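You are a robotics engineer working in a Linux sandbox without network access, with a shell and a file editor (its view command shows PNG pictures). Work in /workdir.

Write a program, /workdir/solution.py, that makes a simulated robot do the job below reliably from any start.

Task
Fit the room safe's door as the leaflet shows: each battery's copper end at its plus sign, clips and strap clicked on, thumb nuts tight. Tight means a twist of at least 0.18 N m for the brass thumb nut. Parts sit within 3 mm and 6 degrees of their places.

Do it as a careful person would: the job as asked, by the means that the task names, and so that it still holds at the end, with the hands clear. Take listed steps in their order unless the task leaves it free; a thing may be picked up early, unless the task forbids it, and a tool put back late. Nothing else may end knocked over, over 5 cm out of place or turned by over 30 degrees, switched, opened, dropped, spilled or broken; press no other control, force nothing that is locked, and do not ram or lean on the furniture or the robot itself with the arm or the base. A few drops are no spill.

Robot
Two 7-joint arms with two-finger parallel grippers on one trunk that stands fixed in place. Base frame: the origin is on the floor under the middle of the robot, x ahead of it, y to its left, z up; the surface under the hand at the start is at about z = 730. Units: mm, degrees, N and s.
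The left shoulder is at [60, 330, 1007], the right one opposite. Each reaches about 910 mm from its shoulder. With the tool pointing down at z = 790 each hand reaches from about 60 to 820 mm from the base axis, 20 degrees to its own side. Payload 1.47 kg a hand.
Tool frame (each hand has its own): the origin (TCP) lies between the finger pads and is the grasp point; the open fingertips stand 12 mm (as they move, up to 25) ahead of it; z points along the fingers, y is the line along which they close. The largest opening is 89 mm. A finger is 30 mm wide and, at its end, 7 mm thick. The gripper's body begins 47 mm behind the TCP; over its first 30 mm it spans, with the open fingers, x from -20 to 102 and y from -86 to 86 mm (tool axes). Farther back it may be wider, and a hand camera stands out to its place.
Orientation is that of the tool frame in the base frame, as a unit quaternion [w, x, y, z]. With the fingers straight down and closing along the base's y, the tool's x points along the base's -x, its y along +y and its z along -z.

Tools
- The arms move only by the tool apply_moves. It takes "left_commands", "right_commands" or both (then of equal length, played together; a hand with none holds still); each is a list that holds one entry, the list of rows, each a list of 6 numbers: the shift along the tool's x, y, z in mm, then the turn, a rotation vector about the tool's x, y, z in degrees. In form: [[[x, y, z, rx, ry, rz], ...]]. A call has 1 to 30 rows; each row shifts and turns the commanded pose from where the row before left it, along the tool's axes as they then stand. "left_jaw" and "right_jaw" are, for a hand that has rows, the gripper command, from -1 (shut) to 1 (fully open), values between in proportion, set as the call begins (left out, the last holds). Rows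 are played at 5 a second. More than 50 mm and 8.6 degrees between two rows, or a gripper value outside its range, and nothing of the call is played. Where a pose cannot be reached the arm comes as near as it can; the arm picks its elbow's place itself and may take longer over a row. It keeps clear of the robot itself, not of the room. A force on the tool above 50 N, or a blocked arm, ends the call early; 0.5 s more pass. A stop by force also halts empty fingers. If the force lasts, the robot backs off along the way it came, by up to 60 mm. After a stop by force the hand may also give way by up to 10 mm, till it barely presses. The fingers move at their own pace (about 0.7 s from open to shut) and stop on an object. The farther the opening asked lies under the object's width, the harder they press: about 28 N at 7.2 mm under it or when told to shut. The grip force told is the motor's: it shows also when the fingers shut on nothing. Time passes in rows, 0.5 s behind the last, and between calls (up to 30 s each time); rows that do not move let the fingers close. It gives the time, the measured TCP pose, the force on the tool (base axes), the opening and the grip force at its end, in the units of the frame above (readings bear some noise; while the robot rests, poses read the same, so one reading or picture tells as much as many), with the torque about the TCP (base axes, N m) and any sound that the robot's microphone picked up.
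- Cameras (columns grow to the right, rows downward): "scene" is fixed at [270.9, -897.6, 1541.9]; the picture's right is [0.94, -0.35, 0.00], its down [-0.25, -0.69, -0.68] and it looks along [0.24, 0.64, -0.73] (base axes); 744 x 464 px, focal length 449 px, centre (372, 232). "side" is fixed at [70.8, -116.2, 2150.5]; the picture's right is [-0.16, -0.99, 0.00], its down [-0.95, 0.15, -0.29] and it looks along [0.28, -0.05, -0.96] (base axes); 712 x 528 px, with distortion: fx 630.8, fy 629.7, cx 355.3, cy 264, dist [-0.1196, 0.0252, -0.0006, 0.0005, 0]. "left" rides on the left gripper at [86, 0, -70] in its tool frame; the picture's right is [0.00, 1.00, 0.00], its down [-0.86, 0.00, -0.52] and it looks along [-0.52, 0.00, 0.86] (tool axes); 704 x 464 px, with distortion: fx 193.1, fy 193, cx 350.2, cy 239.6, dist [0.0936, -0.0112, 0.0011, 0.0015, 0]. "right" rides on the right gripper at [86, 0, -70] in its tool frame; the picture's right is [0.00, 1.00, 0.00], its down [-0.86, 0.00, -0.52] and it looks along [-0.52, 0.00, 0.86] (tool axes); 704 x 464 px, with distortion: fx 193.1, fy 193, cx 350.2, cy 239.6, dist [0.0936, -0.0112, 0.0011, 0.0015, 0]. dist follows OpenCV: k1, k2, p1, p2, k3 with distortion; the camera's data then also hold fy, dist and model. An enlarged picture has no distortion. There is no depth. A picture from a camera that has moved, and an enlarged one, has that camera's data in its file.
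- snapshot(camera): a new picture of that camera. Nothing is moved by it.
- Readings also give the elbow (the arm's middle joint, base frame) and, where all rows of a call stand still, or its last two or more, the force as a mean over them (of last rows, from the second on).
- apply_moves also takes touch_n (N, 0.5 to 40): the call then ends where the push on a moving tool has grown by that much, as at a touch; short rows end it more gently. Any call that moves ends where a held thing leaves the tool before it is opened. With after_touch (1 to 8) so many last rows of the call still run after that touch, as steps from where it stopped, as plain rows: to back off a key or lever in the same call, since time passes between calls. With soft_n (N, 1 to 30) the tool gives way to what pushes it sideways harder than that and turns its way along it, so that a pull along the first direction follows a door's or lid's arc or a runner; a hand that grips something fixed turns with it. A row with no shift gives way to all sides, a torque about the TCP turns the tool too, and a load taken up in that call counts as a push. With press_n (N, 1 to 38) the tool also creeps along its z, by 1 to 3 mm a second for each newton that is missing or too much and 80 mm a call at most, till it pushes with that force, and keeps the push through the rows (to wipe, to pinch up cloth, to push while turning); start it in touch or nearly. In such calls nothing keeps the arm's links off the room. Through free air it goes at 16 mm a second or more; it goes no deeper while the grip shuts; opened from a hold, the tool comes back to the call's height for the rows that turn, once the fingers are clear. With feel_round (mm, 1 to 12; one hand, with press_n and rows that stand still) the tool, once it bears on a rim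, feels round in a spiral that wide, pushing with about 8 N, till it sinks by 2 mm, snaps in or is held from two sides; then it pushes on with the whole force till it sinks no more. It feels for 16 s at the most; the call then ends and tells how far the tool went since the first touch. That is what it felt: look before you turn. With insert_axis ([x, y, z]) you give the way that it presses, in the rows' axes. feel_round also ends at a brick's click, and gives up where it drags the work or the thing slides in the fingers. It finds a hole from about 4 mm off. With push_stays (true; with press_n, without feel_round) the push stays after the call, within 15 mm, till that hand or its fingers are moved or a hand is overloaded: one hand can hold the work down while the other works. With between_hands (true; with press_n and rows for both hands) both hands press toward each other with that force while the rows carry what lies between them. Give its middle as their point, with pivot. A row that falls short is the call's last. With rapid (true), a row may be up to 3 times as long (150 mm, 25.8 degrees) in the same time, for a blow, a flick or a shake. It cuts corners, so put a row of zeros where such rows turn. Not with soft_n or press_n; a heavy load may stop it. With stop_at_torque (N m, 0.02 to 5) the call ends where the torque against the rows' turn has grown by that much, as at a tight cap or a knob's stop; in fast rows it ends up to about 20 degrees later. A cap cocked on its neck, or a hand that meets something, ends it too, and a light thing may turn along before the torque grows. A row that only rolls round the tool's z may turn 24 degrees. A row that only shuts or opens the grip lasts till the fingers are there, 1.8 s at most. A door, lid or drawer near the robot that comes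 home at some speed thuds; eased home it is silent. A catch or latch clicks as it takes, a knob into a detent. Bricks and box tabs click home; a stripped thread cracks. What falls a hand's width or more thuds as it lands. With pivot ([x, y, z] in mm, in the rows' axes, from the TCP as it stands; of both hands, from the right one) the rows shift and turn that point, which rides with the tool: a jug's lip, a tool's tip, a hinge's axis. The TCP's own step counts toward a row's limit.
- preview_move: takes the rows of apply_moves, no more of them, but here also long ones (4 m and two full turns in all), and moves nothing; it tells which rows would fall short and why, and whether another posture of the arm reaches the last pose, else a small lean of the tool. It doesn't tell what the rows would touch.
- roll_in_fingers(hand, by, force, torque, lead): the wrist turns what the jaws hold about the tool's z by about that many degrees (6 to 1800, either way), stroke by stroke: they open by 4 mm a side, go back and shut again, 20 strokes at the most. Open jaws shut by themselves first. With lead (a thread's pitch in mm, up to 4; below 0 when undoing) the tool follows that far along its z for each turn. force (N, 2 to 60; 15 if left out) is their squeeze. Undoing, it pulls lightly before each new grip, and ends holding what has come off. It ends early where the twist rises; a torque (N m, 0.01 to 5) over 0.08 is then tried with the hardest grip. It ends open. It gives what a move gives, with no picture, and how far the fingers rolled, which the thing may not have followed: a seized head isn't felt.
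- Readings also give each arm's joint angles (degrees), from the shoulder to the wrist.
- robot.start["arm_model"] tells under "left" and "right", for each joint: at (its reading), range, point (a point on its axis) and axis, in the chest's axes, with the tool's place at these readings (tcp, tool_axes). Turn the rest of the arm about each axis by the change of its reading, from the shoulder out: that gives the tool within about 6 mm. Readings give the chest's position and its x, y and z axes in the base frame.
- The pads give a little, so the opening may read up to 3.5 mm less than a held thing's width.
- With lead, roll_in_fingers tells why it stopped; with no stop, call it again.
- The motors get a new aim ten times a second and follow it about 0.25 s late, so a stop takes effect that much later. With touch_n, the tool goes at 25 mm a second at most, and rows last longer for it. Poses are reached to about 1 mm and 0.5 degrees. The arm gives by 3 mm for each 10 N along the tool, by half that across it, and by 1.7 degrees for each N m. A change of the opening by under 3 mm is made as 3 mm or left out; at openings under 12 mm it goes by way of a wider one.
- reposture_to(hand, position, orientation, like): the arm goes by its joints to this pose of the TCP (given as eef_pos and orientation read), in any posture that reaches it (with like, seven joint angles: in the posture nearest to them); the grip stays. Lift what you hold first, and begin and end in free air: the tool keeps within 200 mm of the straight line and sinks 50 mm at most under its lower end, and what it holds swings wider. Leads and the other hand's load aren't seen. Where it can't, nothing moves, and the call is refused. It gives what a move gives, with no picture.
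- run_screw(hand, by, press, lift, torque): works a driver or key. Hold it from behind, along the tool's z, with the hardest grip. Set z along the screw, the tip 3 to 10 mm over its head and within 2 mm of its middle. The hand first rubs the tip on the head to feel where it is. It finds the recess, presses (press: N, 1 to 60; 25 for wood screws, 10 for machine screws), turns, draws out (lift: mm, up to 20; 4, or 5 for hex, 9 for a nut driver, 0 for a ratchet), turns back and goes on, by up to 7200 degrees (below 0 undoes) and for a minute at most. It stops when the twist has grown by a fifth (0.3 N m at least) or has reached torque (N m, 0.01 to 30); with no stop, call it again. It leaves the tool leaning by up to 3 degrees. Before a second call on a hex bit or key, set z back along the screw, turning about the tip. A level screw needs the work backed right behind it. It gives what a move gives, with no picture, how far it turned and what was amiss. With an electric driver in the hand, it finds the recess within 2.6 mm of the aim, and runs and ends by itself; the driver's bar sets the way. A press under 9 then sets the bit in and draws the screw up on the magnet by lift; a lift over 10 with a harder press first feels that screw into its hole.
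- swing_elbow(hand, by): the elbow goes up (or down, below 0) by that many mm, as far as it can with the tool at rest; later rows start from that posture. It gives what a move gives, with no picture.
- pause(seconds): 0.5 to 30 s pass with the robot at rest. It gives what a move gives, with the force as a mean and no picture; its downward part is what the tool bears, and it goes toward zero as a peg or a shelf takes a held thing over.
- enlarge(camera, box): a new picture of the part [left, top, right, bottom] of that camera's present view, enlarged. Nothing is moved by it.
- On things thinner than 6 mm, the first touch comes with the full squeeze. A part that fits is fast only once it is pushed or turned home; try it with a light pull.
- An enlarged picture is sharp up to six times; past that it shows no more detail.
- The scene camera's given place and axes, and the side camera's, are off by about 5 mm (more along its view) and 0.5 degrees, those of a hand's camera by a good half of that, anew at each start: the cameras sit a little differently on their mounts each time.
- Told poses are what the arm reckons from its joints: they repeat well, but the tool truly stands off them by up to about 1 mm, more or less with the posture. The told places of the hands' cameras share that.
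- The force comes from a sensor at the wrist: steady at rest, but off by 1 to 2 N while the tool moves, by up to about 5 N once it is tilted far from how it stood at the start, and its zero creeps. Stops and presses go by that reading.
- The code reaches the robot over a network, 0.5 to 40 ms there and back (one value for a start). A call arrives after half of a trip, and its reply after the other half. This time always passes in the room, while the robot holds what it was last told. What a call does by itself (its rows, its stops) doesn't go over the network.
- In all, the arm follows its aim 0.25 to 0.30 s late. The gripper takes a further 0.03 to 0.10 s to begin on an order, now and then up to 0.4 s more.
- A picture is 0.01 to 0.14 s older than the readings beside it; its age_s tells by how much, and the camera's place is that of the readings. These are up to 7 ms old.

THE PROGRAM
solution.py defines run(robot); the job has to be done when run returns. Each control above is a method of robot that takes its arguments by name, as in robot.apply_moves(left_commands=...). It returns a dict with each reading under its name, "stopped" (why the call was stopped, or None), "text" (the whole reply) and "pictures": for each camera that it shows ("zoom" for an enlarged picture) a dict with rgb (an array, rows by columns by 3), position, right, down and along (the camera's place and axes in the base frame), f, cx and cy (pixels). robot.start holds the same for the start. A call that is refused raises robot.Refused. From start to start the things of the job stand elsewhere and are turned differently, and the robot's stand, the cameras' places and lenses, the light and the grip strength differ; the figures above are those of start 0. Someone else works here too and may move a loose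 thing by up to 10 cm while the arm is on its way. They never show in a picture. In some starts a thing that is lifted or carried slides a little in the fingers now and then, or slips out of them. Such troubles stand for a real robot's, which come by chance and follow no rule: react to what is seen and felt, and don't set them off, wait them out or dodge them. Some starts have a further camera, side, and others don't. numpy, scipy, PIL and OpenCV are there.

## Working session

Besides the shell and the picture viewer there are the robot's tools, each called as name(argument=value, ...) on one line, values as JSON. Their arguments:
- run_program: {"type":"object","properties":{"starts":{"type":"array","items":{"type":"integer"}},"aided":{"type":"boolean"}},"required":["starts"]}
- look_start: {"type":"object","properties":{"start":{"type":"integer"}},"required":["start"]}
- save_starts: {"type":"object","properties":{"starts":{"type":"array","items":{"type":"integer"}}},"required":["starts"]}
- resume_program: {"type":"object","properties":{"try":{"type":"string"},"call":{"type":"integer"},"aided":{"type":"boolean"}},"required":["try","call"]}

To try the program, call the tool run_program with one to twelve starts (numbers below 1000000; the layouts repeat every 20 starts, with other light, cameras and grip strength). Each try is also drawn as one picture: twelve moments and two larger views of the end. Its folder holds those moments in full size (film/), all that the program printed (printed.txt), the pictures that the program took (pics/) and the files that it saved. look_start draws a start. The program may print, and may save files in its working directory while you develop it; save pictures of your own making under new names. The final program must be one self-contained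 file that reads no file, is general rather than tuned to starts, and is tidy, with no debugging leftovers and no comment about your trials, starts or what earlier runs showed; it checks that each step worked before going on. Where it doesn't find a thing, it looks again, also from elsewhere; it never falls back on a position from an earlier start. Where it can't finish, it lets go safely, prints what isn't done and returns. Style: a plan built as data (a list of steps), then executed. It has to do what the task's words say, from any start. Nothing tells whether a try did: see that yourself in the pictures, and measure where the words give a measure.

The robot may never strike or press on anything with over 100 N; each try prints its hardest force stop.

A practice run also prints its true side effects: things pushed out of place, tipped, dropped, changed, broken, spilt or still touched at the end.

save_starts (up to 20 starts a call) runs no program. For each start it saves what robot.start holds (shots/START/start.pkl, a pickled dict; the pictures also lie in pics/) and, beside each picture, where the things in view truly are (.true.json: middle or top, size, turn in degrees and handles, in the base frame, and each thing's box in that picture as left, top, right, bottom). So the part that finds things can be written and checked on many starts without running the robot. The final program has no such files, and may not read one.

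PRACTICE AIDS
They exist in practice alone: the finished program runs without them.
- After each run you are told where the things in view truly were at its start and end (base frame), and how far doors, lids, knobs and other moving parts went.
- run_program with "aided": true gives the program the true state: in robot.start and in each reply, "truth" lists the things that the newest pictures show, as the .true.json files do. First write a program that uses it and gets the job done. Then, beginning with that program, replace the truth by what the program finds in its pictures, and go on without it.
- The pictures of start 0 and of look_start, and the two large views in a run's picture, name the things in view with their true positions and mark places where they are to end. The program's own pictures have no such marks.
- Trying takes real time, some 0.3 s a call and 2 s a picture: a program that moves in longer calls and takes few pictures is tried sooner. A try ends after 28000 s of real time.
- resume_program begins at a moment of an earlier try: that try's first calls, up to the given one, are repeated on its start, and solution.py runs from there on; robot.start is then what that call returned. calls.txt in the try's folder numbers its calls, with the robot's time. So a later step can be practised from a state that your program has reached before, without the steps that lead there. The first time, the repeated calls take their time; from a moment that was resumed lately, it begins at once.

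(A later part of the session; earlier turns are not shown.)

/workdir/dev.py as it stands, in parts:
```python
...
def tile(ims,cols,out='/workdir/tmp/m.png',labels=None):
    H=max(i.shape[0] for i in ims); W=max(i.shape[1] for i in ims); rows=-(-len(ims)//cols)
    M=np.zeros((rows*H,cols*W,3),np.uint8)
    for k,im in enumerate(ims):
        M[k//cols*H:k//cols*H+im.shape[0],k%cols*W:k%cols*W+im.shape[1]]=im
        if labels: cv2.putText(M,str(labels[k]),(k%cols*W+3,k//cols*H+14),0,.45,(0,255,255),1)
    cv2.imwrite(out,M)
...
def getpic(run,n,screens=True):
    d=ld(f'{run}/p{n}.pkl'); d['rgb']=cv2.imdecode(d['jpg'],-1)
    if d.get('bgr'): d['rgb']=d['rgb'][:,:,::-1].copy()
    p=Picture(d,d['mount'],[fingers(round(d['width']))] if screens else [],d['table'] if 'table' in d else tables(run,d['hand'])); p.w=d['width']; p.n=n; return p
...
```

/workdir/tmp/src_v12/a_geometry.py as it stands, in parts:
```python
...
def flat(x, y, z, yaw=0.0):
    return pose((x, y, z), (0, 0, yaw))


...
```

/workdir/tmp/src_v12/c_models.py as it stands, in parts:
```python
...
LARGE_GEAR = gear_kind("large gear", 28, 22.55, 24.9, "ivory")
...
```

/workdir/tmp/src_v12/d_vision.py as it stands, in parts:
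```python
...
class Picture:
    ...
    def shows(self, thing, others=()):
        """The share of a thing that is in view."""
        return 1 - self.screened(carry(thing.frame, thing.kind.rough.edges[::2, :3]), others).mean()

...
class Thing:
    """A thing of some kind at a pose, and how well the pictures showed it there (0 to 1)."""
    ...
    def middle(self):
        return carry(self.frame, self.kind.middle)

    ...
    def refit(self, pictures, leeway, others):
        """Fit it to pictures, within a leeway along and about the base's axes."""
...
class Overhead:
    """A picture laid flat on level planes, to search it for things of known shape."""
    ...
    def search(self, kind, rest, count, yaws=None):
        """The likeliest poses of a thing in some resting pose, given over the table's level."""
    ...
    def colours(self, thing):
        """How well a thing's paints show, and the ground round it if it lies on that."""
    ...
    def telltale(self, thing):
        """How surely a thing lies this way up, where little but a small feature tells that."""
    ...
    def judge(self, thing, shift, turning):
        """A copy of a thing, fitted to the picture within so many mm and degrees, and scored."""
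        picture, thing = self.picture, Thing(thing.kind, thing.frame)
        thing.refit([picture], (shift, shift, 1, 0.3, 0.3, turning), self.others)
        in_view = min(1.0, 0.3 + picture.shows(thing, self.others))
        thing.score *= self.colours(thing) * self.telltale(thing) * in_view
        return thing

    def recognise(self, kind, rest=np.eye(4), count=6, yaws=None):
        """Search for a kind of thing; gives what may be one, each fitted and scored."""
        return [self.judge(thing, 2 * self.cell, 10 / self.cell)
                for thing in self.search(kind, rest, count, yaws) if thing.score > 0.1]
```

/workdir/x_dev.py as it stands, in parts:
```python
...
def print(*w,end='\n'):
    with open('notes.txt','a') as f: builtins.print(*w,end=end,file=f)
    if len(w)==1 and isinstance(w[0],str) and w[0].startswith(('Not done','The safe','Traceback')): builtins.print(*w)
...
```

run_program(starts=[91,94,95,96,97,98])

```text
start 91: the program ran to its end; ended at 1113 s after 457 calls; force stops 0; side effects: none; picture: runs/035_start91/film.png
truly, at the start (base frame, mm): safe door middle [353.0, -357.0, 750.0], turned -97.0 degrees; locking bar middle [293.0, -593.0, 745.0], turned 54.0 degrees; locking bar middle [509.0, -481.0, 745.0], turned 105.0 degrees; yoke middle [413.0, -607.0, 738.0], turned 104.0 degrees; large gear middle [334.0, -96.0, 738.0], turned 1.0 degrees; small gear middle [493.0, 111.0, 738.0], turned -82.0 degrees; worm motor middle [582.0, 88.0, 740.0], turned -43.0 degrees; circuit board middle [433.0, -138.0, 739.0], turned 167.0 degrees; key barrel middle [278.0, -80.0, 743.0], turned 131.0 degrees; double-a battery middle [408.0, -43.0, 743.0], turned -87.0 degrees; double-a battery middle [441.0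, -42.0, 743.0], turned -87.0 degrees; double-a battery middle [563.0, 8.0, 737.0], turned 127.0 degrees; double-a battery middle [510.0, -142.0, 737.0], turned -2.0 degrees; gear bridge middle [386.0, -744.0, 738.0], turned 119.0 degrees; guide clip middle [246.0, -765.0, 737.0], turned -78.0 degrees; guide clip middle [264.0, -706.0, 737.0], turned 97.0 degrees
truly, at the end (base frame, mm): safe door middle [353.0, -357.0, 750.0], turned -97.0 degrees; locking bar middle [292.0, -470.0, 754.0], turned -97.0 degrees; locking bar middle [387.0, -482.0, 754.0], turned -97.0 degrees; yoke middle [346.0, -434.0, 765.0], turned 83.0 degrees; large gear middle [355.0, -383.0, 745.0], turned -75.0 degrees; small gear middle [318.0, -379.0, 745.0], turned -123.0 degrees; worm motor middle [387.0, -357.0, 745.0], turned -97.0 degrees; circuit board middle [307.0, -323.0, 750.0], turned -97.0 degrees; key barrel middle [430.0, -319.0, 748.0], turned 64.0 degrees; double-a battery middle [332.0, -250.0, 744.0], turned 83.0 degrees; double-a battery middle [354.0, -252.0, 744.0], turned -96.0 degrees; double-a battery middle [376.0, -255.0, 744.0], turned 84.0 degrees; double-a battery middle [399.0, -257.0, 744.0], turned -97.0 degrees; gear bridge middle [351.0, -383.0, 765.0], turned -96.0 degrees; guide clip middle [386.0, -490.0, 755.0], turned -97.0 degrees; guide clip middle [291.0, -479.0, 755.0], turned 83.0 degrees
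The safe's door is fitted.

start 94: the program ran to its end; ended at 928 s after 421 calls; force stops 0; side effects: none; picture: runs/035_start94/film.png
truly, at the start (base frame, mm): safe door middle [464.0, -267.0, 750.0], turned -91.0 degrees; locking bar middle [309.0, -513.0, 745.0], turned -107.0 degrees; locking bar middle [533.0, -698.0, 745.0], turned -30.0 degrees; yoke middle [382.0, -521.0, 738.0], turned 15.0 degrees; large gear middle [314.0, -183.0, 738.0], turned -46.0 degrees; small gear middle [348.0, 185.0, 738.0], turned 86.0 degrees; worm motor middle [347.0, 125.0, 740.0], turned 30.0 degrees; circuit board middle [502.0, 194.0, 739.0], turned -50.0 degrees; key barrel middle [566.0, -64.0, 743.0], turned 178.0 degrees; double-a battery middle [385.0, 19.0, 743.0], turned -92.0 degrees; double-a battery middle [437.0, -65.0, 737.0], turned -158.0 degrees; double-a battery middle [492.0, 69.0, 737.0], turned 0.0 degrees; double-a battery middle [624.0, 20.0, 737.0], turned 118.0 degrees; gear bridge middle [492.0, -539.0, 738.0], turned 137.0 degrees; guide clip middle [427.0, -718.0, 737.0], turned -24.0 degrees; guide clip middle [418.0, -657.0, 737.0], turned -10.0 degrees
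truly, at the end (base frame, mm): safe door middle [464.0, -267.0, 750.0], turned -91.0 degrees; locking bar middle [414.0, -385.0, 754.0], turned -91.0 degrees; locking bar middle [510.0, -387.0, 754.0], turned -91.0 degrees; yoke middle [463.0, -345.0, 765.0], turned 89.0 degrees; large gear middle [468.0, -293.0, 745.0], turned -69.0 degrees; small gear middle [431.0, -292.0, 745.0], turned 26.0 degrees; worm motor middle [499.0, -264.0, 745.0], turned -91.0 degrees; circuit board middle [415.0, -238.0, 750.0], turned -91.0 degrees; key barrel middle [537.0, -222.0, 748.0], turned 146.0 degrees; double-a battery middle [455.0, -162.0, 744.0], turned -91.0 degrees; double-a battery middle [500.0, -163.0, 744.0], turned -91.0 degrees; double-a battery middle [477.0, -163.0, 744.0], turned 89.0 degrees; double-a battery middle [434.0, -163.0, 744.0], turned 89.0 degrees; gear bridge middle [465.0, -293.0, 765.0], turned 89.0 degrees; guide clip middle [510.0, -397.0, 755.0], turned -91.0 degrees; guide clip middle [414.0, -395.0, 755.0], turned -91.0 degrees
The safe's door is fitted.

start 95: the program ran to its end; ended at 1067 s after 457 calls; force stops 0; side effects: none; picture: runs/035_start95/film.png
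truly, at the start (base frame, mm): safe door middle [450.0, -260.0, 750.0], turned -78.0 degrees; locking bar middle [623.0, -329.0, 745.0], turned 112.0 degrees; locking bar middle [670.0, -603.0, 745.0], turned 100.0 degrees; yoke middle [426.0, -719.0, 738.0], turned 129.0 degrees; large gear middle [494.0, 163.0, 738.0], turned 112.0 degrees; small gear middle [462.0, 74.0, 738.0], turned 145.0 degrees; worm motor middle [382.0, 49.0, 740.0], turned -45.0 degrees; circuit board middle [748.0, 88.0, 739.0], turned 89.0 degrees; key barrel middle [427.0, 175.0, 743.0], turned -18.0 degrees; double-a battery middle [516.0, -61.0, 737.0], turned -9.0 degrees; double-a battery middle [566.0, 56.0, 737.0], turned -1.0 degrees; double-a battery middle [708.0, 1.0, 737.0], turned -33.0 degrees; double-a battery middle [633.0, -130.0, 737.0], turned -8.0 degrees; gear bridge middle [434.0, -534.0, 738.0], turned -84.0 degrees; guide clip middle [361.0, -628.0, 737.0], turned 9.0 degrees; guide clip middle [555.0, -544.0, 737.0], turned 73.0 degrees
truly, at the end (base frame, mm): safe door middle [450.0, -260.0, 750.0], turned -78.0 degrees; locking bar middle [522.0, -367.0, 754.0], turned -78.0 degrees; locking bar middle [429.0, -387.0, 754.0], turned -78.0 degrees; yoke middle [468.0, -337.0, 765.0], turned 102.0 degrees; large gear middle [460.0, -284.0, 745.0], turned 59.0 degrees; small gear middle [424.0, -292.0, 745.0], turned 136.0 degrees; worm motor middle [483.0, -249.0, 745.0], turned -78.0 degrees; circuit board middle [396.0, -243.0, 750.0], turned -78.0 degrees; key barrel middle [511.0, -200.0, 748.0], turned -66.0 degrees; double-a battery middle [461.0, -151.0, 744.0], turned -77.0 degrees; double-a battery middle [439.0, -155.0, 744.0], turned 102.0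 degrees; double-a battery middle [396.0, -165.0, 744.0], turned 102.0 degrees; double-a battery middle [417.0, -160.0, 744.0], turned -78.0 degrees; gear bridge middle [456.0, -285.0, 765.0], turned -78.0 degrees; guide clip middle [524.0, -376.0, 755.0], turned -78.0 degrees; guide clip middle [430.0, -396.0, 755.0], turned 102.0 degrees
The safe's door is fitted.

start 96: the program ran to its end; ended at 783 s after 355 calls; force stops 0; side effects: none; picture: runs/035_start96/film.png
truly, at the start (base frame, mm): safe door middle [462.0, -216.0, 750.0], turned -94.0 degrees; locking bar middle [669.0, -521.0, 745.0], turned 14.0 degrees; locking bar middle [368.0, -518.0, 745.0], turned -120.0 degrees; yoke middle [489.0, -552.0, 738.0], turned 30.0 degrees; large gear middle [312.0, -364.0, 738.0], turned -174.0 degrees; small gear middle [320.0, -244.0, 738.0], turned -4.0 degrees; worm motor middle [600.0, -105.0, 740.0], turned -92.0 degrees; circuit board middle [405.0, 157.0, 739.0], turned 6.0 degrees; key barrel middle [705.0, 119.0, 743.0], turned -23.0 degrees; double-a battery middle [351.0, -1.0, 737.0], turned -30.0 degrees; double-a battery middle [499.0, 53.0, 737.0], turned 15.0 degrees; double-a battery middle [558.0, 7.0, 743.0], turned -88.0 degrees; double-a battery middle [694.0, 35.0, 737.0], turned -102.0 degrees; gear bridge middle [580.0, -552.0, 738.0], turned -4.0 degrees; guide clip middle [343.0, -721.0, 737.0], turned -44.0 degrees; guide clip middle [386.0, -643.0, 737.0], turned -76.0 degrees
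truly, at the end (base frame, mm): safe door middle [462.0, -216.0, 750.0], turned -94.0 degrees; locking bar middle [406.0, -332.0, 754.0], turned -94.0 degrees; locking bar middle [501.0, -339.0, 754.0], turned -94.0 degrees; yoke middle [456.0, -293.0, 765.0], turned 86.0 degrees; large gear middle [464.0, -241.0, 745.0], turned -163.0 degrees; small gear middle [428.0, -239.0, 745.0], turned -25.0 degrees; worm motor middle [497.0, -215.0, 745.0], turned -94.0 degrees; circuit board middle [415.0, -183.0, 750.0], turned -94.0 degrees; key barrel middle [538.0, -175.0, 748.0], turned -21.0 degrees; double-a battery middle [503.0, -114.0, 744.0], turned -94.0 degrees; double-a battery middle [481.0, -113.0, 744.0], turned 86.0 degrees; double-a battery middle [459.0, -111.0, 744.0], turned -94.0 degrees; double-a battery middle [438.0, -109.0, 744.0], turned 86.0 degrees; gear bridge middle [461.0, -241.0, 765.0], turned 86.0 degrees; guide clip middle [500.0, -347.0, 755.0], turned 86.0 degrees; guide clip middle [405.0, -340.0, 755.0], turned 86.0 degrees
The safe's door is fitted.

start 97: the program ran to its end; ended at 937 s after 420 calls; force stops 0; side effects: none; picture: runs/035_start97/film.png
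truly, at the start (base frame, mm): safe door middle [512.0, -316.0, 750.0], turned 7.0 degrees; locking bar middle [384.0, -526.0, 745.0], turned -124.0 degrees; locking bar middle [464.0, -523.0, 745.0], turned -92.0 degrees; yoke middle [472.0, -679.0, 738.0], turned -179.0 degrees; large gear middle [460.0, 129.0, 738.0], turned -126.0 degrees; small gear middle [417.0, -87.0, 738.0], turned -111.0 degrees; worm motor middle [347.0, 42.0, 740.0], turned -118.0 degrees; circuit board middle [425.0, 43.0, 739.0], turned 71.0 degrees; key barrel middle [607.0, -121.0, 743.0], turned -137.0 degrees; double-a battery middle [547.0, -144.0, 737.0], turned -162.0 degrees; double-a battery middle [496.0, -72.0, 737.0], turned -49.0 degrees; double-a battery middle [582.0, 77.0, 737.0], turned 136.0 degrees; double-a battery middle [710.0, -12.0, 737.0], turned -27.0 degrees; gear bridge middle [531.0, -608.0, 738.0], turned -5.0 degrees; guide clip middle [336.0, -618.0, 737.0], turned 29.0 degrees; guide clip middle [399.0, -715.0, 737.0], turned -121.0 degrees
truly, at the end (base frame, mm): safe door middle [512.0, -317.0, 750.0], turned 7.0 degrees; locking bar middle [635.0, -350.0, 754.0], turned 7.0 degrees; locking bar middle [623.0, -255.0, 754.0], turned 7.0 degrees; yoke middle [588.0, -307.0, 765.0], turned -173.0 degrees; large gear middle [536.0, -310.0, 745.0], turned -177.0 degrees; small gear middle [541.0, -346.0, 745.0], turned -139.0 degrees; worm motor middle [504.0, -284.0, 745.0], turned 7.0 degrees; circuit board middle [490.0, -370.0, 750.0], turned 7.0 degrees; key barrel middle [456.0, -251.0, 748.0], turned 149.0 degrees; double-a battery middle [409.0, -341.0, 744.0], turned 7.0 degrees; double-a battery middle [403.0, -297.0, 744.0], turned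 7.0 degrees; double-a battery middle [407.0, -318.0, 744.0], turned -173.0 degrees; double-a battery middle [413.0, -362.0, 744.0], turned -173.0 degrees; gear bridge middle [536.0, -313.0, 765.0], turned 7.0 degrees; guide clip middle [645.0, -348.0, 755.0], turned 8.0 degrees; guide clip middle [633.0, -253.0, 755.0], turned 7.0 degrees
The safe's door is fitted.

start 98: the program ran to its end; ended at 588 s after 290 calls; force stops 0; side effects: none; picture: runs/035_start98/film.png
truly, at the start (base frame, mm): safe door middle [493.0, -159.0, 750.0], turned -90.0 degrees; locking bar middle [410.0, -621.0, 745.0], turned 80.0 degrees; locking bar middle [573.0, -387.0, 745.0], turned 174.0 degrees; yoke middle [644.0, -206.0, 738.0], turned 151.0 degrees; large gear middle [427.0, 194.0, 738.0], turned -35.0 degrees; small gear middle [429.0, 293.0, 738.0], turned 23.0 degrees; worm motor middle [344.0, -49.0, 740.0], turned -120.0 degrees; circuit board middle [694.0, 302.0, 739.0], turned -28.0 degrees; key barrel middle [367.0, 50.0, 743.0], turned -169.0 degrees; double-a battery middle [505.0, 96.0, 743.0], turned -113.0 degrees; double-a battery middle [560.0, 199.0, 737.0], turned -18.0 degrees; double-a battery middle [652.0, 56.0, 737.0], turned -74.0 degrees; double-a battery middle [719.0, 97.0, 737.0], turned -43.0 degrees; gear bridge middle [403.0, -462.0, 738.0], turned -10.0 degrees; guide clip middle [333.0, -531.0, 737.0], turned -112.0 degrees; guide clip middle [577.0, -435.0, 737.0], turned 109.0 degrees
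truly, at the end (base frame, mm): safe door middle [493.0, -159.0, 750.0], turned -90.0 degrees; locking bar middle [542.0, -278.0, 754.0], turned -90.0 degrees; locking bar middle [445.0, -278.0, 754.0], turned -90.0 degrees; yoke middle [494.0, -237.0, 765.0], turned 90.0 degrees; large gear middle [427.0, 194.0, 738.0], turned -35.0 degrees; small gear middle [461.0, -185.0, 745.0], turned -42.0 degrees; worm motor middle [528.0, -155.0, 745.0], turned -90.0 degrees; circuit board middle [694.0, 302.0, 739.0], turned -28.0 degrees; key barrel middle [565.0, -113.0, 748.0], turned 161.0 degrees; double-a battery middle [505.0, 96.0, 743.0], turned -113.0 degrees; double-a battery middle [560.0, 199.0, 737.0], turned -18.0 degrees; double-a battery middle [652.0, 56.0, 737.0], turned -74.0 degrees; double-a battery middle [719.0, 97.0, 737.0], turned -43.0 degrees; gear bridge middle [403.0, -462.0, 738.0], turned -10.0 degrees; guide clip middle [445.0, -288.0, 755.0], turned 90.0 degrees; guide clip middle [541.0, -288.0, 755.0], turned -90.0 degrees
Not done: large gear, circuit board, battery 1, battery 2, battery 3, battery 4, battery strap, gear bridge, first thumb nut, second thumb nut
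```

```bash
cd /workdir; python rep.py 035 98 | cut -c1-300; grep -n "survey" runs/035_start98/notes.txt | cut -c1-900;  python rep.py 035 91 94 95 96 97 | grep -v "seated\|calib\|pull True \[0" | cut -c1-220
```

```text
== runs/035_start98
   first locking bar 9.0    calib left 0.9867883429807777 [ 0.91  0.02 -2.64] [ 0.01  0.   -0.02]
   first locking bar 9.0    calib left 0.975374437211191 [ 0.99  0.01 -2.7 ] [ 0.01  0.   -0.02]
   first locking bar 9.0    calib right 0.9216010466656265 [-2.82  1.34  6.09] [ 0.04  0.   -0.02]
   first locking bar 9.0    calib right 0.9541516216137471 [-2.53  1.34  5.75] [ 0.05  0.   -0.04]
   first locking bar 9.0    door 0.79 [ 3.37 -0.48 -0.92] [ 0.02 -0.    0.12] 728.96
   first locking bar 9.0    see locking bar 0.44 [ 0.72  0.79 -0.26] [0.   0.04 2.16]
   second locking bar 115.5 load 0.48 0.34 0.44 0 [0. 0. 0.] [-0. -0.  0.] 17.9
   large gear 263.8         identify large gear [(0.1, array([486., -42., 757.]), 103), (0.1, array([484., -40., 759.]), 96), (0.1, array([484., -38., 758.]), 80)]
   large gear 263.8         identify large gear [(0.14, array([ 421., -156.,  774.]), 58), (0.1, array([ 423., -160.,  775.]), 58), (0.1, array([ 428., -160.,  771.]), 122)]
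   large gear 263.8         identify large gear [(0.18, array([454., -71., 768.]), 78), (0.18, array([449., -75., 769.]), 65), (0.16, array([452., -76., 767.]), 122)]
   large gear 263.8         identify large gear [(0.13, array([ 421., -177.,  774.]), 58), (0.12, array([ 422., -171.,  774.]), 60), (0.08, array([ 424., -171.,  773.]), 64)]
   large gear 263.8         large gear: no large gear is to be found
   large gear 401.3         identify large gear [(0.18, array([431., -58., 763.]), 76), (0.1, array([485., -42., 758.]), 103), (0.1, array([488., -31., 761.]), 98)]
   large gear 401.3         identify large gear [(0.08, array([ 448., -251.,  785.]), 96), (0.07, array([ 446., -263.,  780.]), 95), (0.07, array([ 443., -269.,  788.]), 81)]
   large gear 401.3         identify large gear [(0.08, array([489., -37., 765.]), 88), (0.08, array([480., -40., 756.]), 90), (0.08, array([488., -45., 769.]), 78)]
   large gear 401.3         identify large gear [(0.08, array([ 449., -251.,  785.]), 95), (0.07, array([ 450., -252.,  784.]), 104), (0.06, array([ 446., -253.,  790.]), 95)]
   large gear 401.3         large gear: no large gear is to be found
   large gear 401.3         Not done: large gear, circuit board, battery 1, battery 2, battery 3, battery 4, battery strap, gear bridge, first thumb nut, second thumb nut
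   large gear 401.3         MEM 336 MB cpu 237
6:  [p7]  [p8]  [p9]  [p10]survey [('door', array([ 493., -160.]), 0.55), ('leaflet', array([ 808., -165.]), 0.78), ('battery rack', array([552.,  73.]), 0.67), ('strap', array([565., 256.]), 0.84), ('thumb nut', array([ 707., -425.]), 0.83), ('battery', array([558., 200.]), 0.82), ('battery', array([719.,  98.]), 0.82), ('thumb nut', array([ 529., -486.]), 0.81), ('gear bridge', array([ 401., -464.]), 0.81), ('yoke', array([ 643., -207.]), 0.77), ('motor', array([343., -47.]), 0.76), ('battery', array([651.,  58.]), 0.76), ('key barrel', array([366.,  49.]), 0.75), ('clip', array([ 331., -532.]), 0.74), ('battery', array([503.,  94.]), 0.74), ('locking bar', array([ 571., -389.]), 0.72), ('clip', array([ 575., -436.]), 0.71), ('locking bar', array([ 410., -622.]), 0.5), ('circuit board', array([694., 303.]), 0.5)]
7:  [p11]  [p12]  [p13]  [p14]  [p15]  [p16]  [p17]survey [('door', array([ 493., -157.]), 0.55), ('leaflet', array([ 808., -165.]), 0.78), ('battery rack', array([552.,  73.]), 0.67), ('strap', array([565., 256.]), 0.84), ('thumb nut', array([ 707., -425.]), 0.83), ('battery', array([558., 200.]), 0.82), ('battery', array([719.,  98.]), 0.82), ('thumb nut', array([ 529., -486.]), 0.81), ('gear bridge', array([ 401., -464.]), 0.81), ('yoke', array([ 643., -207.]), 0.77), ('motor', array([343., -47.]), 0.76), ('battery', array([651.,  58.]), 0.76), ('key barrel', array([366.,  49.]), 0.75), ('clip', array([ 331., -532.]), 0.74), ('battery', array([503.,  94.]), 0.74), ('locking bar', array([ 571., -389.]), 0.72), ('clip', array([ 575., -436.]), 0.71), ('locking bar', array([ 410., -622.]), 0.5), ('circuit board', array([694., 303.]), 0.5), ('small gear', array([428., 294.]), 0.67)]
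130:  [p59]  [p60]  [p61]  [p62]  [p63]  [p64]survey [('door', array([ 494., -158.]), 0.55), ('leaflet', array([ 809., -166.]), 0.75), ('battery rack', array([552.,  73.]), 0.67), ('strap', array([565., 256.]), 0.84), ('thumb nut', array([ 707., -425.]), 0.83), ('battery', array([558., 200.]), 0.82), ('battery', array([719.,  98.]), 0.82), ('thumb nut', array([ 529., -486.]), 0.81), ('gear bridge', array([ 401., -464.]), 0.81), ('battery', array([651.,  58.]), 0.76), ('battery', array([503.,  94.]), 0.74), ('circuit board', array([694., 303.]), 0.5)]
133:  [p69]  [p70]  [p71]  [p72]  [p73]  [p74]  [p75]survey [('door', array([ 494., -158.]), 0.55), ('leaflet', array([ 809., -166.]), 0.75), ('battery rack', array([552.,  73.]), 0.67), ('strap', array([565., 256.]), 0.84), ('thumb nut', array([ 707., -425.]), 0.83), ('battery', array([558., 200.]), 0.82), ('battery', array([719.,  98.]), 0.82), ('thumb nut', array([ 529., -486.]), 0.81), ('gear bridge', array([ 401., -464.]), 0.81), ('battery', array([651.,  58.]), 0.76), ('battery', array([503.,  94.]), 0.74), ('circuit board', array([694., 303.]), 0.5)]
138:  [p80]  [p81]  [p82]  [p83]  [p84]  [p85]survey [('door', array([ 494., -158.]), 0.55), ('leaflet', array([ 810., -166.]), 0.74), ('battery rack', array([552.,  73.]), 0.67), ('strap', array([565., 256.]), 0.84), ('thumb nut', array([ 707., -425.]), 0.83), ('battery', array([558., 200.]), 0.82), ('battery', array([719.,  98.]), 0.82), ('thumb nut', array([ 529., -486.]), 0.81), ('gear bridge', array([ 401., -464.]), 0.81), ('battery', array([651.,  58.]), 0.76), ('battery', array([503.,  94.]), 0.74), ('circuit board', array([694., 303.]), 0.5)]
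141:  [p90]  [p91]  [p92]  [p93]  [p94]  [p95]  [p96]survey [('door', array([ 494., -158.]), 0.55), ('leaflet', array([ 810., -166.]), 0.74), ('battery rack', array([552.,  73.]), 0.67), ('strap', array([565., 256.]), 0.84), ('thumb nut', array([ 707., -425.]), 0.83), ('battery', array([558., 200.]), 0.82), ('battery', array([719.,  98.]), 0.82), ('thumb nut', array([ 529., -486.]), 0.81), ('gear bridge', array([ 401., -464.]), 0.81), ('battery', array([651.,  58.]), 0.76), ('battery', array([503.,  94.]), 0.74), ('circuit board', array([694., 303.]), 0.5)]
== runs/035_start91
   first locking bar 8.7    see locking bar 0.38 [-1.38 -1.14 -0.02] [-0.01  0.    2.34]
   first locking bar 8.7    first locking bar: the locking bar isn't where it was
   first locking bar 61.5   identify locking bar [(0.59, array([ 509., -481.,  744.]), 0), (0.41, array([ 605., -442.,  764.]), 6), (0.37, array([ 603., -446.,  759.]), 3)]
   first locking bar 61.5   identify locking bar [(0.63, array([ 509., -481.,  744.]), 0), (0.22, array([ 509., -481.,  732.]), 178), (0.21, array([ 509., -481.,  744.]), 0)]
   first locking bar 61.5   see locking bar 0.43 [ 0.2  -0.23 -0.19] [-0.    0.04  0.15]
   first locking bar 61.5   load 0.35 0.39 0.49 0 [0. 0. 0.] [0. 0. 0.] 18.1
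   first locking bar 61.5   first locking bar: the locking bar has slid in the fingers
   first locking bar 131.4  identify locking bar [(0.73, array([ 471., -494.,  745.]), 0), (0.42, array([ 464., -493.,  739.]), 90), (0.39, array([ 477., -494.,  739.]), 90)]
   first locking bar 131.4  identify locking bar [(0.64, array([ 470., -494.,  745.]), 0), (0.3, array([ 470., -494.,  744.]), 0), (0.27, array([ 469., -495.,  740.]), 0)]
   first locking bar 131.4  see locking bar 0.47 [ 0.95 -0.41  0.05] [-0.    0.01 -0.76]
   second locking bar 230.4 see locking bar 0.54 [ 0.59  0.67 -0.  ] [-0.01  0.01 -0.23]
   second locking bar 230.4 held 0.47 moved [ 0.44 -0.29  0.14] [0.01 0.03 0.22]
   second locking bar 230.4 load 0.46 0.46 0.49 0 [0. 0. 0.] [-0.  0. -0.] 18.1
   large gear 371.6         see large gear 0.54 [1.69 0.39 0.21] [0.   0.   5.33]
   large gear 371.6         load 0.49 0.49 0.49 0 [ 0.  0. -0.] [-0.  0.  0.] 13.2
   circuit board 389.2      see circuit board 0.03 [3.3  0.3  0.03] [ 0.   -0.   -1.26]
   circuit board 389.2      circuit board: the circuit board isn't where it was
   circuit board 392.0      identify circuit board [(0.81, array([ 384., -160.,  738.]), 0), (0.34, array([ 384., -160.,  721.]), 180), (0.23, array([ 397., -163.,  739.]), 180)]
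   circuit board 392.0      identify circuit board [(0.79, array([ 384., -160.,  738.]), 0), (0.3, array([ 384., -160.,  721.]), 180), (0.22, array([ 384., -160.,  721.]), 180)]
   battery 4 528.6          load 0.57 0.81 0.81 1 [ 0.06  0.02 -1.18] [ 0.   -0.   -0.42] 50.0
   battery strap 551.0      load 0.51 0.67 0.69 1 [ 0.08 -0.26  1.42] [ 0.04  0.   -0.21] 18.1
   gear bridge 575.7        gear bridge: the right arm didn't get there (stopped in row 5 (right hand): the held thing left the tool; the commanded pose is now the measured one)
   gear bridge 585.5        identify gear bridge [(0.65, array([ 395., -757.,  738.]), 0), (0.37, array([ 400., -755.,  739.]), 180), (0.35, array([ 402., -744.,  738.]), 180)]
   gear bridge 585.5        identify gear bridge [(0.63, array([ 395., -758.,  738.]), 0), (0.34, array([ 390., -755.,  738.]), 180), (0.34, array([ 395., -757.,  725.]), 180)]
   gear bridge 585.5        gear bridge: the right arm didn't get there (stopped in row 10 (right hand): the held thing left the tool; the commanded pose is now the measured one)
   gear bridge 642.8        identify gear bridge [(0.69, array([ 382., -646.,  738.]), 0), (0.45, array([ 388., -652.,  740.]), 180), (0.44, array([ 384., -650.,  738.]), 180)]
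   gear bridge 642.8        identify gear bridge [(0.67, array([ 381., -647.,  739.]), 0), (0.44, array([ 386., -646.,  738.]), 180), (0.44, array([ 384., -651.,  738.]), 180)]
   second thumb nut 906.9   ferry right 25.2 10 14 47.8 [ 588.87 -612.95  730.  ] 0.0 pick 10.0 put 10.0
   second thumb nut 906.9   down [ 0.1  -0.24  3.12] [-0.7, -0.1, 0.7]
   second thumb nut 906.9   again0 [-0.3   0.26 -0.48] [0.0, -0.3, 0.4]
   large gear 1108.0        The safe's door is fitted.
   large gear 1108.0        MEM 294 MB cpu 298
== runs/035_start94
   battery 2 285.8          see battery 0.81 [0.38 6.   0.16] [0.  0.  0.3]
   battery 2 285.8          battery 2: the fingers met something on their way to the battery
   battery 2 300.6          identify battery [(0.72, array([492.,  71., 737.]), 0), (0.57, array([394.,  16., 749.]), 1), (0.55, array([492.,  67., 738.]), 0)]
   battery 2 300.6          identify battery [(0.79, array([492.,  70., 738.]), 0), (0.33, array([492.,  71., 734.]), 0), (0.24, array([491.,  71., 736.]), 6)]
   battery 2 300.6          ferry left 50 0 14 23.3 [544.79  23.55 730.  ] 0.0 pick 0.0 put 0.0
   battery 2 300.6          battery 2: the right arm didn't get there (stopped in row 6 (right hand): the held thing left the tool; the commanded pose is now the measured one)
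   battery 2 375.6          identify battery [(0.81, array([526., -30., 736.]), 0), (0.35, array([620.,  17., 747.]), 1), (0.28, array([622.,  18., 749.]), 1)]
   battery 2 375.6          identify battery [(0.84, array([527., -30., 738.]), 0), (0.27, array([529., -31., 741.]), 0), (0.27, array([527., -30., 738.]), 7)]
   battery strap 499.4      load 0.65 0.78 0.74 1 [ 0.11 -0.06  1.03] [ 0.  -0.  -0.1] 17.9
   gear bridge 525.2        down [ 0.38 -0.25 13.33] [-0.8, -0.1, -1.4]
   gear bridge 525.2        again1 [ 0.4   0.15 -0.07] [-0.8, -0.5, 0.7]
   second thumb nut 722.4   ferry right 25.2 10 14 37.5 [ 624.79 -536.55  730.  ] 0.0 pick 10.0 put 10.0
   small gear 918.2         The safe's door is fitted.
   small gear 918.2         MEM 274 MB cpu 116
== runs/035_start95
   first locking bar 9.4    see locking bar 0.58 [-1.48 -6.78 -0.18] [-0.01  0.    0.71]
   first locking bar 9.4    first locking bar: the right arm didn't get there (stopped in row 4 (right hand): the held thing left the tool; the commanded pose is now the measured one)
   first locking bar 68.0   identify locking bar [(0.55, array([ 599., -336.,  739.]), 90), (0.46, array([ 605., -336.,  744.]), 0), (0.37, array([ 604., -334.,  745.]), 0)]
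   first locking bar 68.0   identify locking bar [(0.56, array([ 597., -336.,  739.]), 90), (0.35, array([ 598., -336.,  742.]), 90), (0.24, array([ 597., -337.,  738.]), 101)]
   first locking bar 68.0   ferry right 0 90 0.0 -3.2 [ 620.11 -328.23  730.01] 0.0 pick 0.0 put 90.0
   first locking bar 68.0   rolled [27.88 10.07 -0.59] [-0.1, 0.5, 3.8]
   first locking bar 68.0   identify locking bar [(0.58, array([ 618., -329.,  745.]), 0), (0.39, array([ 619., -329.,  746.]), 0), (0.35, array([ 619., -330.,  742.]), 0)]
   first locking bar 68.0   identify locking bar [(0.64, array([ 618., -330.,  744.]), 0), (0.22, array([ 618., -330.,  742.]), 5), (0.22, array([ 618., -330.,  733.]), 177)]
   first locking bar 68.0   see locking bar 0.49 [ 0.56 -0.07 -0.01] [ 0.01 -0.01 -0.14]
   second locking bar 221.0 load 0.41 0.45 0.45 0 [0. 0. 0.] [ 0.  0. -0.] 18.0
   yoke 291.1               load 0.31 0.8 0.82 1 [-0.02  0.08 -3.53] [ 0.01 -0.01 -0.04] 14.0
   circuit board 381.8      ferry left 16 10 14 39.3 [484.29  94.86 730.  ] 0.0 pick 10.0 put 10.0
   circuit board 381.8      load 0.13 0.75 0.78 1 [-0.08 -0.05 -2.86] [-0.01 -0.09 -0.12] 16.0
   battery 2 456.0          battery 2: the right arm didn't get there (stopped in row 13 (right hand): the held thing left the tool; the commanded pose is now the measured one)
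   battery 2 468.6          identify battery [(0.67, array([ 495., -131.,  742.]), 2), (0.59, array([ 495., -131.,  741.]), 7), (0.55, array([ 498., -131.,  748.]), 4)]
   battery 2 468.6          identify battery [(0.76, array([ 496., -131.,  744.]), 1), (0.76, array([ 496., -131.,  741.]), 0), (0.61, array([ 496., -131.,  742.]), 6)]
   battery 2 468.6          ferry right 50 0 5 27.3 [ 564.29 -145.04  730.  ] 0.0 pick 1.0 put 0.0
   battery 3 578.3          load 0.46 0.89 0.9 1 [ 0.03  0.07 -2.04] [0.   0.   0.24] 50.0
   battery 4 605.9          ferry right 14 10 14 45.2 [604.22 -85.21 730.  ] 0.0 pick 10.0 put 10.0
   battery 4 605.9          load 0.38 0.85 0.85 1 [-0.02 -0.02 -0.95] [-0.   -0.    0.44] 50.0
   battery 4 605.9          down [-0.13 -0.29  5.21] [-0.4, 0.3, 0.0]
   battery 4 605.9          again0 [0.07 0.61 0.21] [-0.1, -0.1, 0.0]
   battery strap 654.0      door 0.74 [-2.34  1.43 -0.14] [ 0.01  0.03 -0.24] 729.86
   battery strap 654.0      down [-0.84 -0.02  7.23] [0.2, 0.1, 0.4]
   battery strap 654.0      again0 [-1.54 -1.02  0.23] [-4.9, 2.0, 7.6]
   second thumb nut 880.8   pull True [ 0.  -0.1  0. ] [-0.4, -0.1, -1.2]
   small gear 1056.7        The safe's door is fitted.
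   small gear 1056.7        MEM 261 MB cpu 186
== runs/035_start96
   second thumb nut 600.8   The safe's door is fitted.
   second thumb nut 600.8   MEM 242 MB cpu 50
== runs/035_start97
   first locking bar 8.4    door 0.8 [ 0.07  2.26 -0.31] [-0.07 -0.    0.07] 729.75
   first locking bar 8.4    see locking bar 0.5 [-2.93  0.1  -0.11] [-0.01 -0.01 -2.25]
   key barrel 170.7         grip 21.7 14 11.2 0.0 [0.0, -0.3, -0.3] [3.0, 38.7, 20.6, 99.5, -18.2, 44.8, 2.5] [ 0.21 -0.12  0.24] [ 607.39 -121.78  768.36]
   key barrel 170.7         key barrel: the fingers didn't close on the key barrel
   key barrel 179.2         identify key barrel [(0.72, array([ 645., -177.,  744.]), 0), (0.3, array([ 645., -175.,  744.]), 11), (0.29, array([ 646., -180.,  742.]), 15)]
   key barrel 179.2         identify key barrel [(0.76, array([ 644., -176.,  744.]), 0), (0.2, array([ 648., -185.,  744.]), 48), (0.2, array([ 642., -177.,  744.]), 14)]
   motor 251.6              ferry left 24 0 14 14.5 [359.62  38.37 729.8 ] 0.0 pick 0.0 put 0.0
   large gear 317.9         see large gear 0.54 [1.7  4.84 0.48] [-0.    0.   -5.67]
   battery 4 405.6          ferry right 14 0 14 41.1 [599.55 -82.06 730.  ] 0.0 pick 0.0 put 0.0
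   battery strap 445.5      load 0.57 0.62 0.86 2 [ 0.01 -2.33  1.81] [0.04 0.12 0.02] 17.9
   battery strap 445.5      battery strap: the strap has slid in the fingers
   battery strap 457.8      identify strap [(0.75, array([ 418., -464.,  738.]), 0), (0.51, array([ 421., -463.,  738.]), 180), (0.4, array([ 422., -463.,  742.]), 10)]
   battery strap 457.8      identify strap [(0.64, array([ 419., -463.,  737.]), 0), (0.31, array([ 419., -464.,  741.]), 13), (0.3, array([ 419., -461.,  737.]), 180)]
   battery strap 457.8      load 0.51 0.68 0.77 1 [-0.16 -0.23  1.32] [0.04 0.01 0.41] 17.9
   second thumb nut 753.8   pull True [ 0.  -0.1  0. ] [-0.7, 0.2, -0.5]
   small gear 928.5         The safe's door is fitted.
   small gear 928.5         MEM 279 MB cpu 145
```

View /workdir/runs/035_start98/film.png

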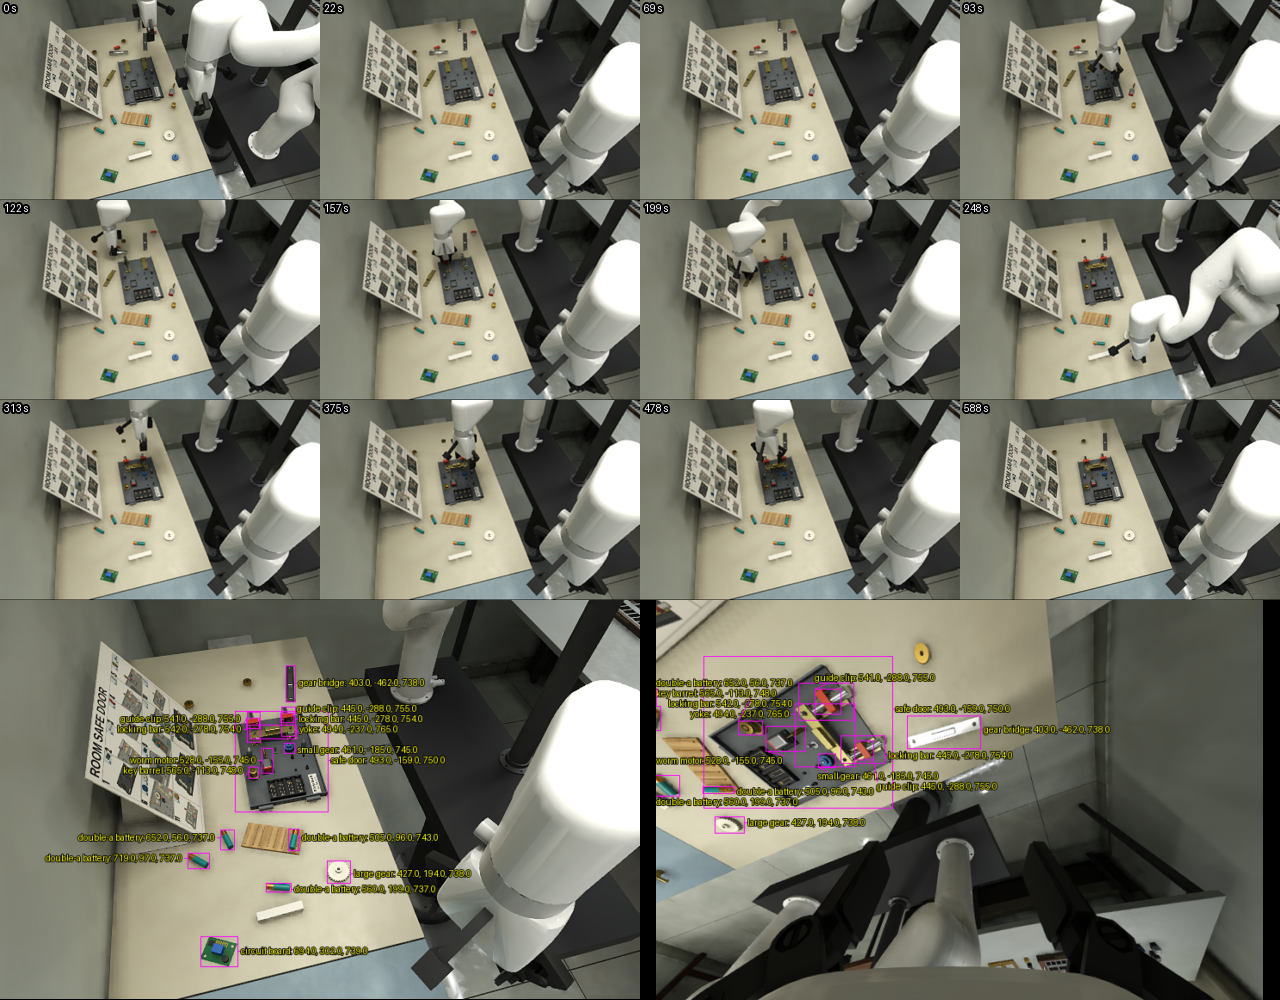

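```bash
cd /workdir && cat src/d_vision.py | sed -n '/^class Overhead/,$p'; cat > t40.py <<'E'
from dev import *
run='runs/035_start98'; ims=[]; lab=[]
for n in (3,4,11,12,13,59,60,69,70,71):
    p=getpic(run,n); t=Thing(LARGE_GEAR,flat(427,194,730,-35))
    o=Overhead(p,2,[])
    rec=[(r.middle.round(),round(float(r.score),2)) for r in o.recognise(LARGE_GEAR,LARGE_GEAR.rests[0])]
    sh=p.shows(t,[])
    if sh>0.3:
        j=o.judge(t,5,8)
        tt=Thing(LARGE_GEAR,j.frame); tt.refit([p],(1,1,.5,.3,.3,2),[])
        print(n,'shows',round(float(sh),2),'judge',round(float(j.score),2),'edge',round(float(tt.score),2),'col',round(float(o.colours(j)),2),'tell',round(float(o.telltale(j)),2),rec,p.table,[(s.middle.round(),round(float(s.score),3)) for s in o.search(LARGE_GEAR,LARGE_GEAR.rests[0],4)])
        ims.append(p.rgb[:,:,::-1].copy()); lab.append(n)
    else: print(n,'no',rec)
tile(ims[:4],2,labels=lab)
E
OMP_NUM_THREADS=1 python t40.py
```

```text
class Overhead:
    """A picture laid flat on level planes, to search it for things of known shape."""

    def __init__(self, picture, cell, others=(), point=None, radius=550):
        self.picture, self.cell, self.others = picture, cell, others
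        point = picture.camera[:3, 3] if point is None else point
        size = np.array(picture.rgb.shape[1::-1])
        corners = np.array([picture.on_table(pixel) for pixel in rectangle(size / 2, size)])
        low = np.maximum(corners.min(0), point - radius)[:2]
        high = np.minimum(corners.max(0), point + radius)[:2]
        self.grid = np.dstack(np.meshgrid(*(np.arange(a, b, cell) for a, b in zip(low, high))))
        blur = 0.4 * cell / picture.pixel_at(picture.on_table(size / 2))
        self.smooth = cv2.GaussianBlur(picture.rgb, (0, 0), max(blur, 0.5))
        self.tint = tint(picture)
        self.border = 110
        self.planes, self.layers = {}, {}

    def plane(self, level):
        """At one height: the edges, the tints and what is out of view."""
        points = np.dstack([self.grid, np.full(self.grid.shape[:2], TABLE + level)])
        pixels, coarse = self.picture.project(points), points[::3, ::3]
        hidden = self.picture.screened(coarse.reshape(-1, 3), self.others).reshape(coarse.shape[:2])
        hidden = cv2.dilate(cv2.resize(hidden.astype(np.uint8), points.shape[1::-1]), None) > 0
        return edge_tensor(sample(self.smooth, pixels), 0.5), sample(self.tint, pixels), hidden

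    def layer(self, level, feature):
        """How well a paint, or an edge whose normal has some heading, shows at one height."""
        if level not in self.planes:
            self.planes[level] = self.plane(level)
        tensor, tints, hidden = self.planes[level]
        if isinstance(feature, str):
            strength = likeness(tints, feature)
        else:
            slope = slope_across(tensor, *bearing(feature)[:2]) ** 2
            strength = slope / (slope + 0.03 ** 2)
        strength = (cv2.blur(strength, (3, 3)) + cv2.dilate(strength, None)) / 2
        strength[hidden] = 0.2
        return np.pad((strength * 250).astype(np.uint8), self.border, constant_values=50)

    def mean(self, points, features):
        """The mean showing of features at points, with the points' origin in each cell."""
        rows, columns = self.grid.shape[:2]
        total = np.zeros((rows, columns), np.uint16)
        cells = np.round(points / self.cell / (1, 1, 2)).astype(int) + (self.border, self.border, 0)
        for (x, y, z), feature in zip(cells.tolist(), features):
            if (z, feature) not in self.layers:
                self.layers[z, feature] = self.layer(z * 2 * self.cell, feature)
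            total += self.layers[z, feature][y:y + rows, x:x + columns]
        return total * np.float32(1 / 250 / len(points))

    def search(self, kind, rest, count, yaws=None):
        """The likeliest poses of a thing in some resting pose, given over the table's level."""
        points, tangent = kind.rough.top_view(rest, 70)
        normals = np.degrees(np.arctan2(tangent[:, 1], tangent[:, 0])) + 90
        paints = [(paint, carry(rest, spots)) for paint, spots in kind.rough.paints.items()
                  if kind.rough.shown(spots, rest[2, :3] * 1e5).any()]
        if lowest(kind.rough, rest) < 1 and kind.grips:
            paints.append(("ground", Thing(kind, rest).surround(12) - UP * TABLE))
        period = kind.period if abs(rest[2, 2]) > 0.99 else 360
        step = math.degrees(2 * self.cell / np.linalg.norm(points[:, :2], axis=1).max())
        best, best_yaw = np.zeros(self.grid.shape[:2], np.float32), np.zeros(self.grid.shape[:2])
        for yaw in np.arange(*(yaws or (0, period if period > 90 else step)), step):
            turned = flat(0, 0, 0, yaw)
            merit = self.mean(carry(turned, points), np.round((normals + yaw) / 22.5) % 8 * 22.5) ** 2
            for paint, spots in paints:
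                merit *= 0.2 + 0.8 * self.mean(carry(turned, spots), [paint] * len(spots))
            best_yaw[merit > best] = yaw
            np.maximum(best, merit, out=best)
        found = []
        for _ in range(count):
            _, merit, _, (x, y) = cv2.minMaxLoc(best)
            found.append(Thing(kind, flat(*self.grid[y, x], TABLE, best_yaw[y, x]) @ rest, merit))
            cv2.circle(best, (x, y), 4, 0, -1)
        return found

    def colours(self, thing):
        """How well a thing's paints show, and the ground round it if it lies on that."""
        shape, frame = thing.solid
        eye, merit = carry(inverse(frame), self.picture.camera[:3, 3]), 1.0
        paints = [(paint, carry(frame, spots)) for paint, spots in shape.paints.items()]
        if not thing.perched:
            paints.append(("ground", thing.surround(12)))
        for paint, spots in paints:
            in_view = ~self.picture.screened(spots, self.others)
            shown = spots[in_view & shape.shown(carry(inverse(frame), spots), eye)]
            if len(shown):
                tints = sample(self.tint, self.picture.project(shown))
                merit *= min(1.0, 0.2 + likeness(tints, paint).mean())
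            else:
                merit *= 0.95 if in_view.any() and len(shape.paints) > 2 else 0.5
        return merit

    def telltale(self, thing):
        """How surely a thing lies this way up, where little but a small feature tells that."""
        picture, feature = self.picture, thing.kind.telltale
        if feature is None or picture.pixel_at(thing.middle) > 0.8:
            return 1.0
        if len(picture.contour(feature, thing.frame, self.others)[0]) < 12:
            return 0.75
        _, score = fit(feature, thing.frame, [picture], (1, 1, 1, 0.3, 0.3, 1), self.others)
        return min(1.0, 0.3 + 2 * score)

    def judge(self, thing, shift, turning):
        """A copy of a thing, fitted to the picture within so many mm and degrees, and scored."""
        picture, thing = self.picture, Thing(thing.kind, thing.frame)
        thing.refit([picture], (shift, shift, 1, 0.3, 0.3, turning), self.others)
        in_view = min(1.0, 0.3 + picture.shows(thing, self.others))
        thing.score *= self.colours(thing) * self.telltale(thing) * in_view
        return thing

    def recognise(self, kind, rest=np.eye(4), count=6, yaws=None):
        """Search for a kind of thing; gives what may be one, each fitted and scored."""
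        return [self.judge(thing, 2 * self.cell, 10 / self.cell)
                for thing in self.search(kind, rest, count, yaws) if thing.score > 0.1]
3 no [(array([890., -26., 739.]), 0.27), (array([830., -51., 738.]), 0.22), (array([761., -46., 739.]), 0.22), (array([723.,  18., 739.]), 0.21), (array([880., -69., 738.]), 0.21), (array([740.,  12., 739.]), 0.2)]
4 shows 1.0 judge 0.04 edge 0.36 col 0.1 tell 1.0 [] [ 0.05 -0.18  5.51] [(array([243., 350., 738.]), 0.072), (array([349., -22., 738.]), 0.071), (array([359.,  52., 738.]), 0.068), (array([357., -26., 738.]), 0.065)]
11 shows 1.0 judge 0.05 edge 0.28 col 0.16 tell 1.0 [(array([209., 272., 738.]), 0.17)] [ 0.03 -0.17  5.53] [(array([208., 275., 738.]), 0.101), (array([210., 253., 738.]), 0.086), (array([210., 267., 738.]), 0.078), (array([222., 269., 738.]), 0.067)]
12 shows 0.34 judge 0.08 edge 0.7 col 0.17 tell 1.0 [(array([822., -71., 738.]), 0.19), (array([833., -53., 739.]), 0.16), (array([812., -43., 738.]), 0.21), (array([819., -82., 738.]), 0.2), (array([816., -67., 739.]), 0.15), (array([796., -51., 738.]), 0.17)] [ 0.05 -0.18  5.51] [(array([821., -72., 738.]), 0.161), (array([831., -52., 738.]), 0.137), (array([811., -44., 738.]), 0.136), (array([821., -82., 738.]), 0.135)]
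13 shows 1.0 judge 0.1 edge 0.52 col 0.2 tell 1.0 [(array([428., 195., 738.]), 0.11)] [ 0.05 -0.18  5.51] [(array([430., 197., 738.]), 0.115), (array([426., 283., 738.]), 0.095), (array([360.,  51., 738.]), 0.089), (array([438., 287., 738.]), 0.088)]
59 no [(array([891., -28., 739.]), 0.28), (array([831., -53., 738.]), 0.21), (array([881., -71., 738.]), 0.2), (array([759., -44., 738.]), 0.12), (array([881., -25., 738.]), 0.2), (array([723.,  18., 739.]), 0.2)]
60 shows 1.0 judge 0.07 edge 0.42 col 0.17 tell 1.0 [] [ 0.05 -0.18  5.51] [(array([243., 349., 738.]), 0.062), (array([427., 195., 738.]), 0.058), (array([561., 201., 738.]), 0.057), (array([235., 355., 738.]), 0.057)]
69 shows 1.0 judge 0.03 edge 0.27 col 0.11 tell 1.0 [(array([210., 273., 738.]), 0.18)] [ 0.05 -0.18  5.51] [(array([209., 276., 738.]), 0.103), (array([211., 252., 738.]), 0.084), (array([211., 268., 738.]), 0.076), (array([223., 274., 738.]), 0.066)]
70 shows 0.34 judge 0.08 edge 0.66 col 0.2 tell 1.0 [(array([818., -69., 739.]), 0.2), (array([835., -53., 739.]), 0.17), (array([822., -75., 739.]), 0.12), (array([813., -43., 738.]), 0.21), (array([797., -34., 739.]), 0.24), (array([799., -52., 738.]), 0.17)] [ 0.05 -0.18  5.51] [(array([819., -67., 738.]), 0.147), (array([833., -53., 738.]), 0.14), (array([823., -75., 738.]), 0.139), (array([813., -45., 738.]), 0.136)]
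71 shows 1.0 judge 0.1 edge 0.49 col 0.2 tell 1.0 [] [ 0.05 -0.19  5.51] [(array([638.,  59., 738.]), 0.074), (array([428., 191., 738.]), 0.071), (array([558., 211., 738.]), 0.069), (array([688., 277., 738.]), 0.062)]
```

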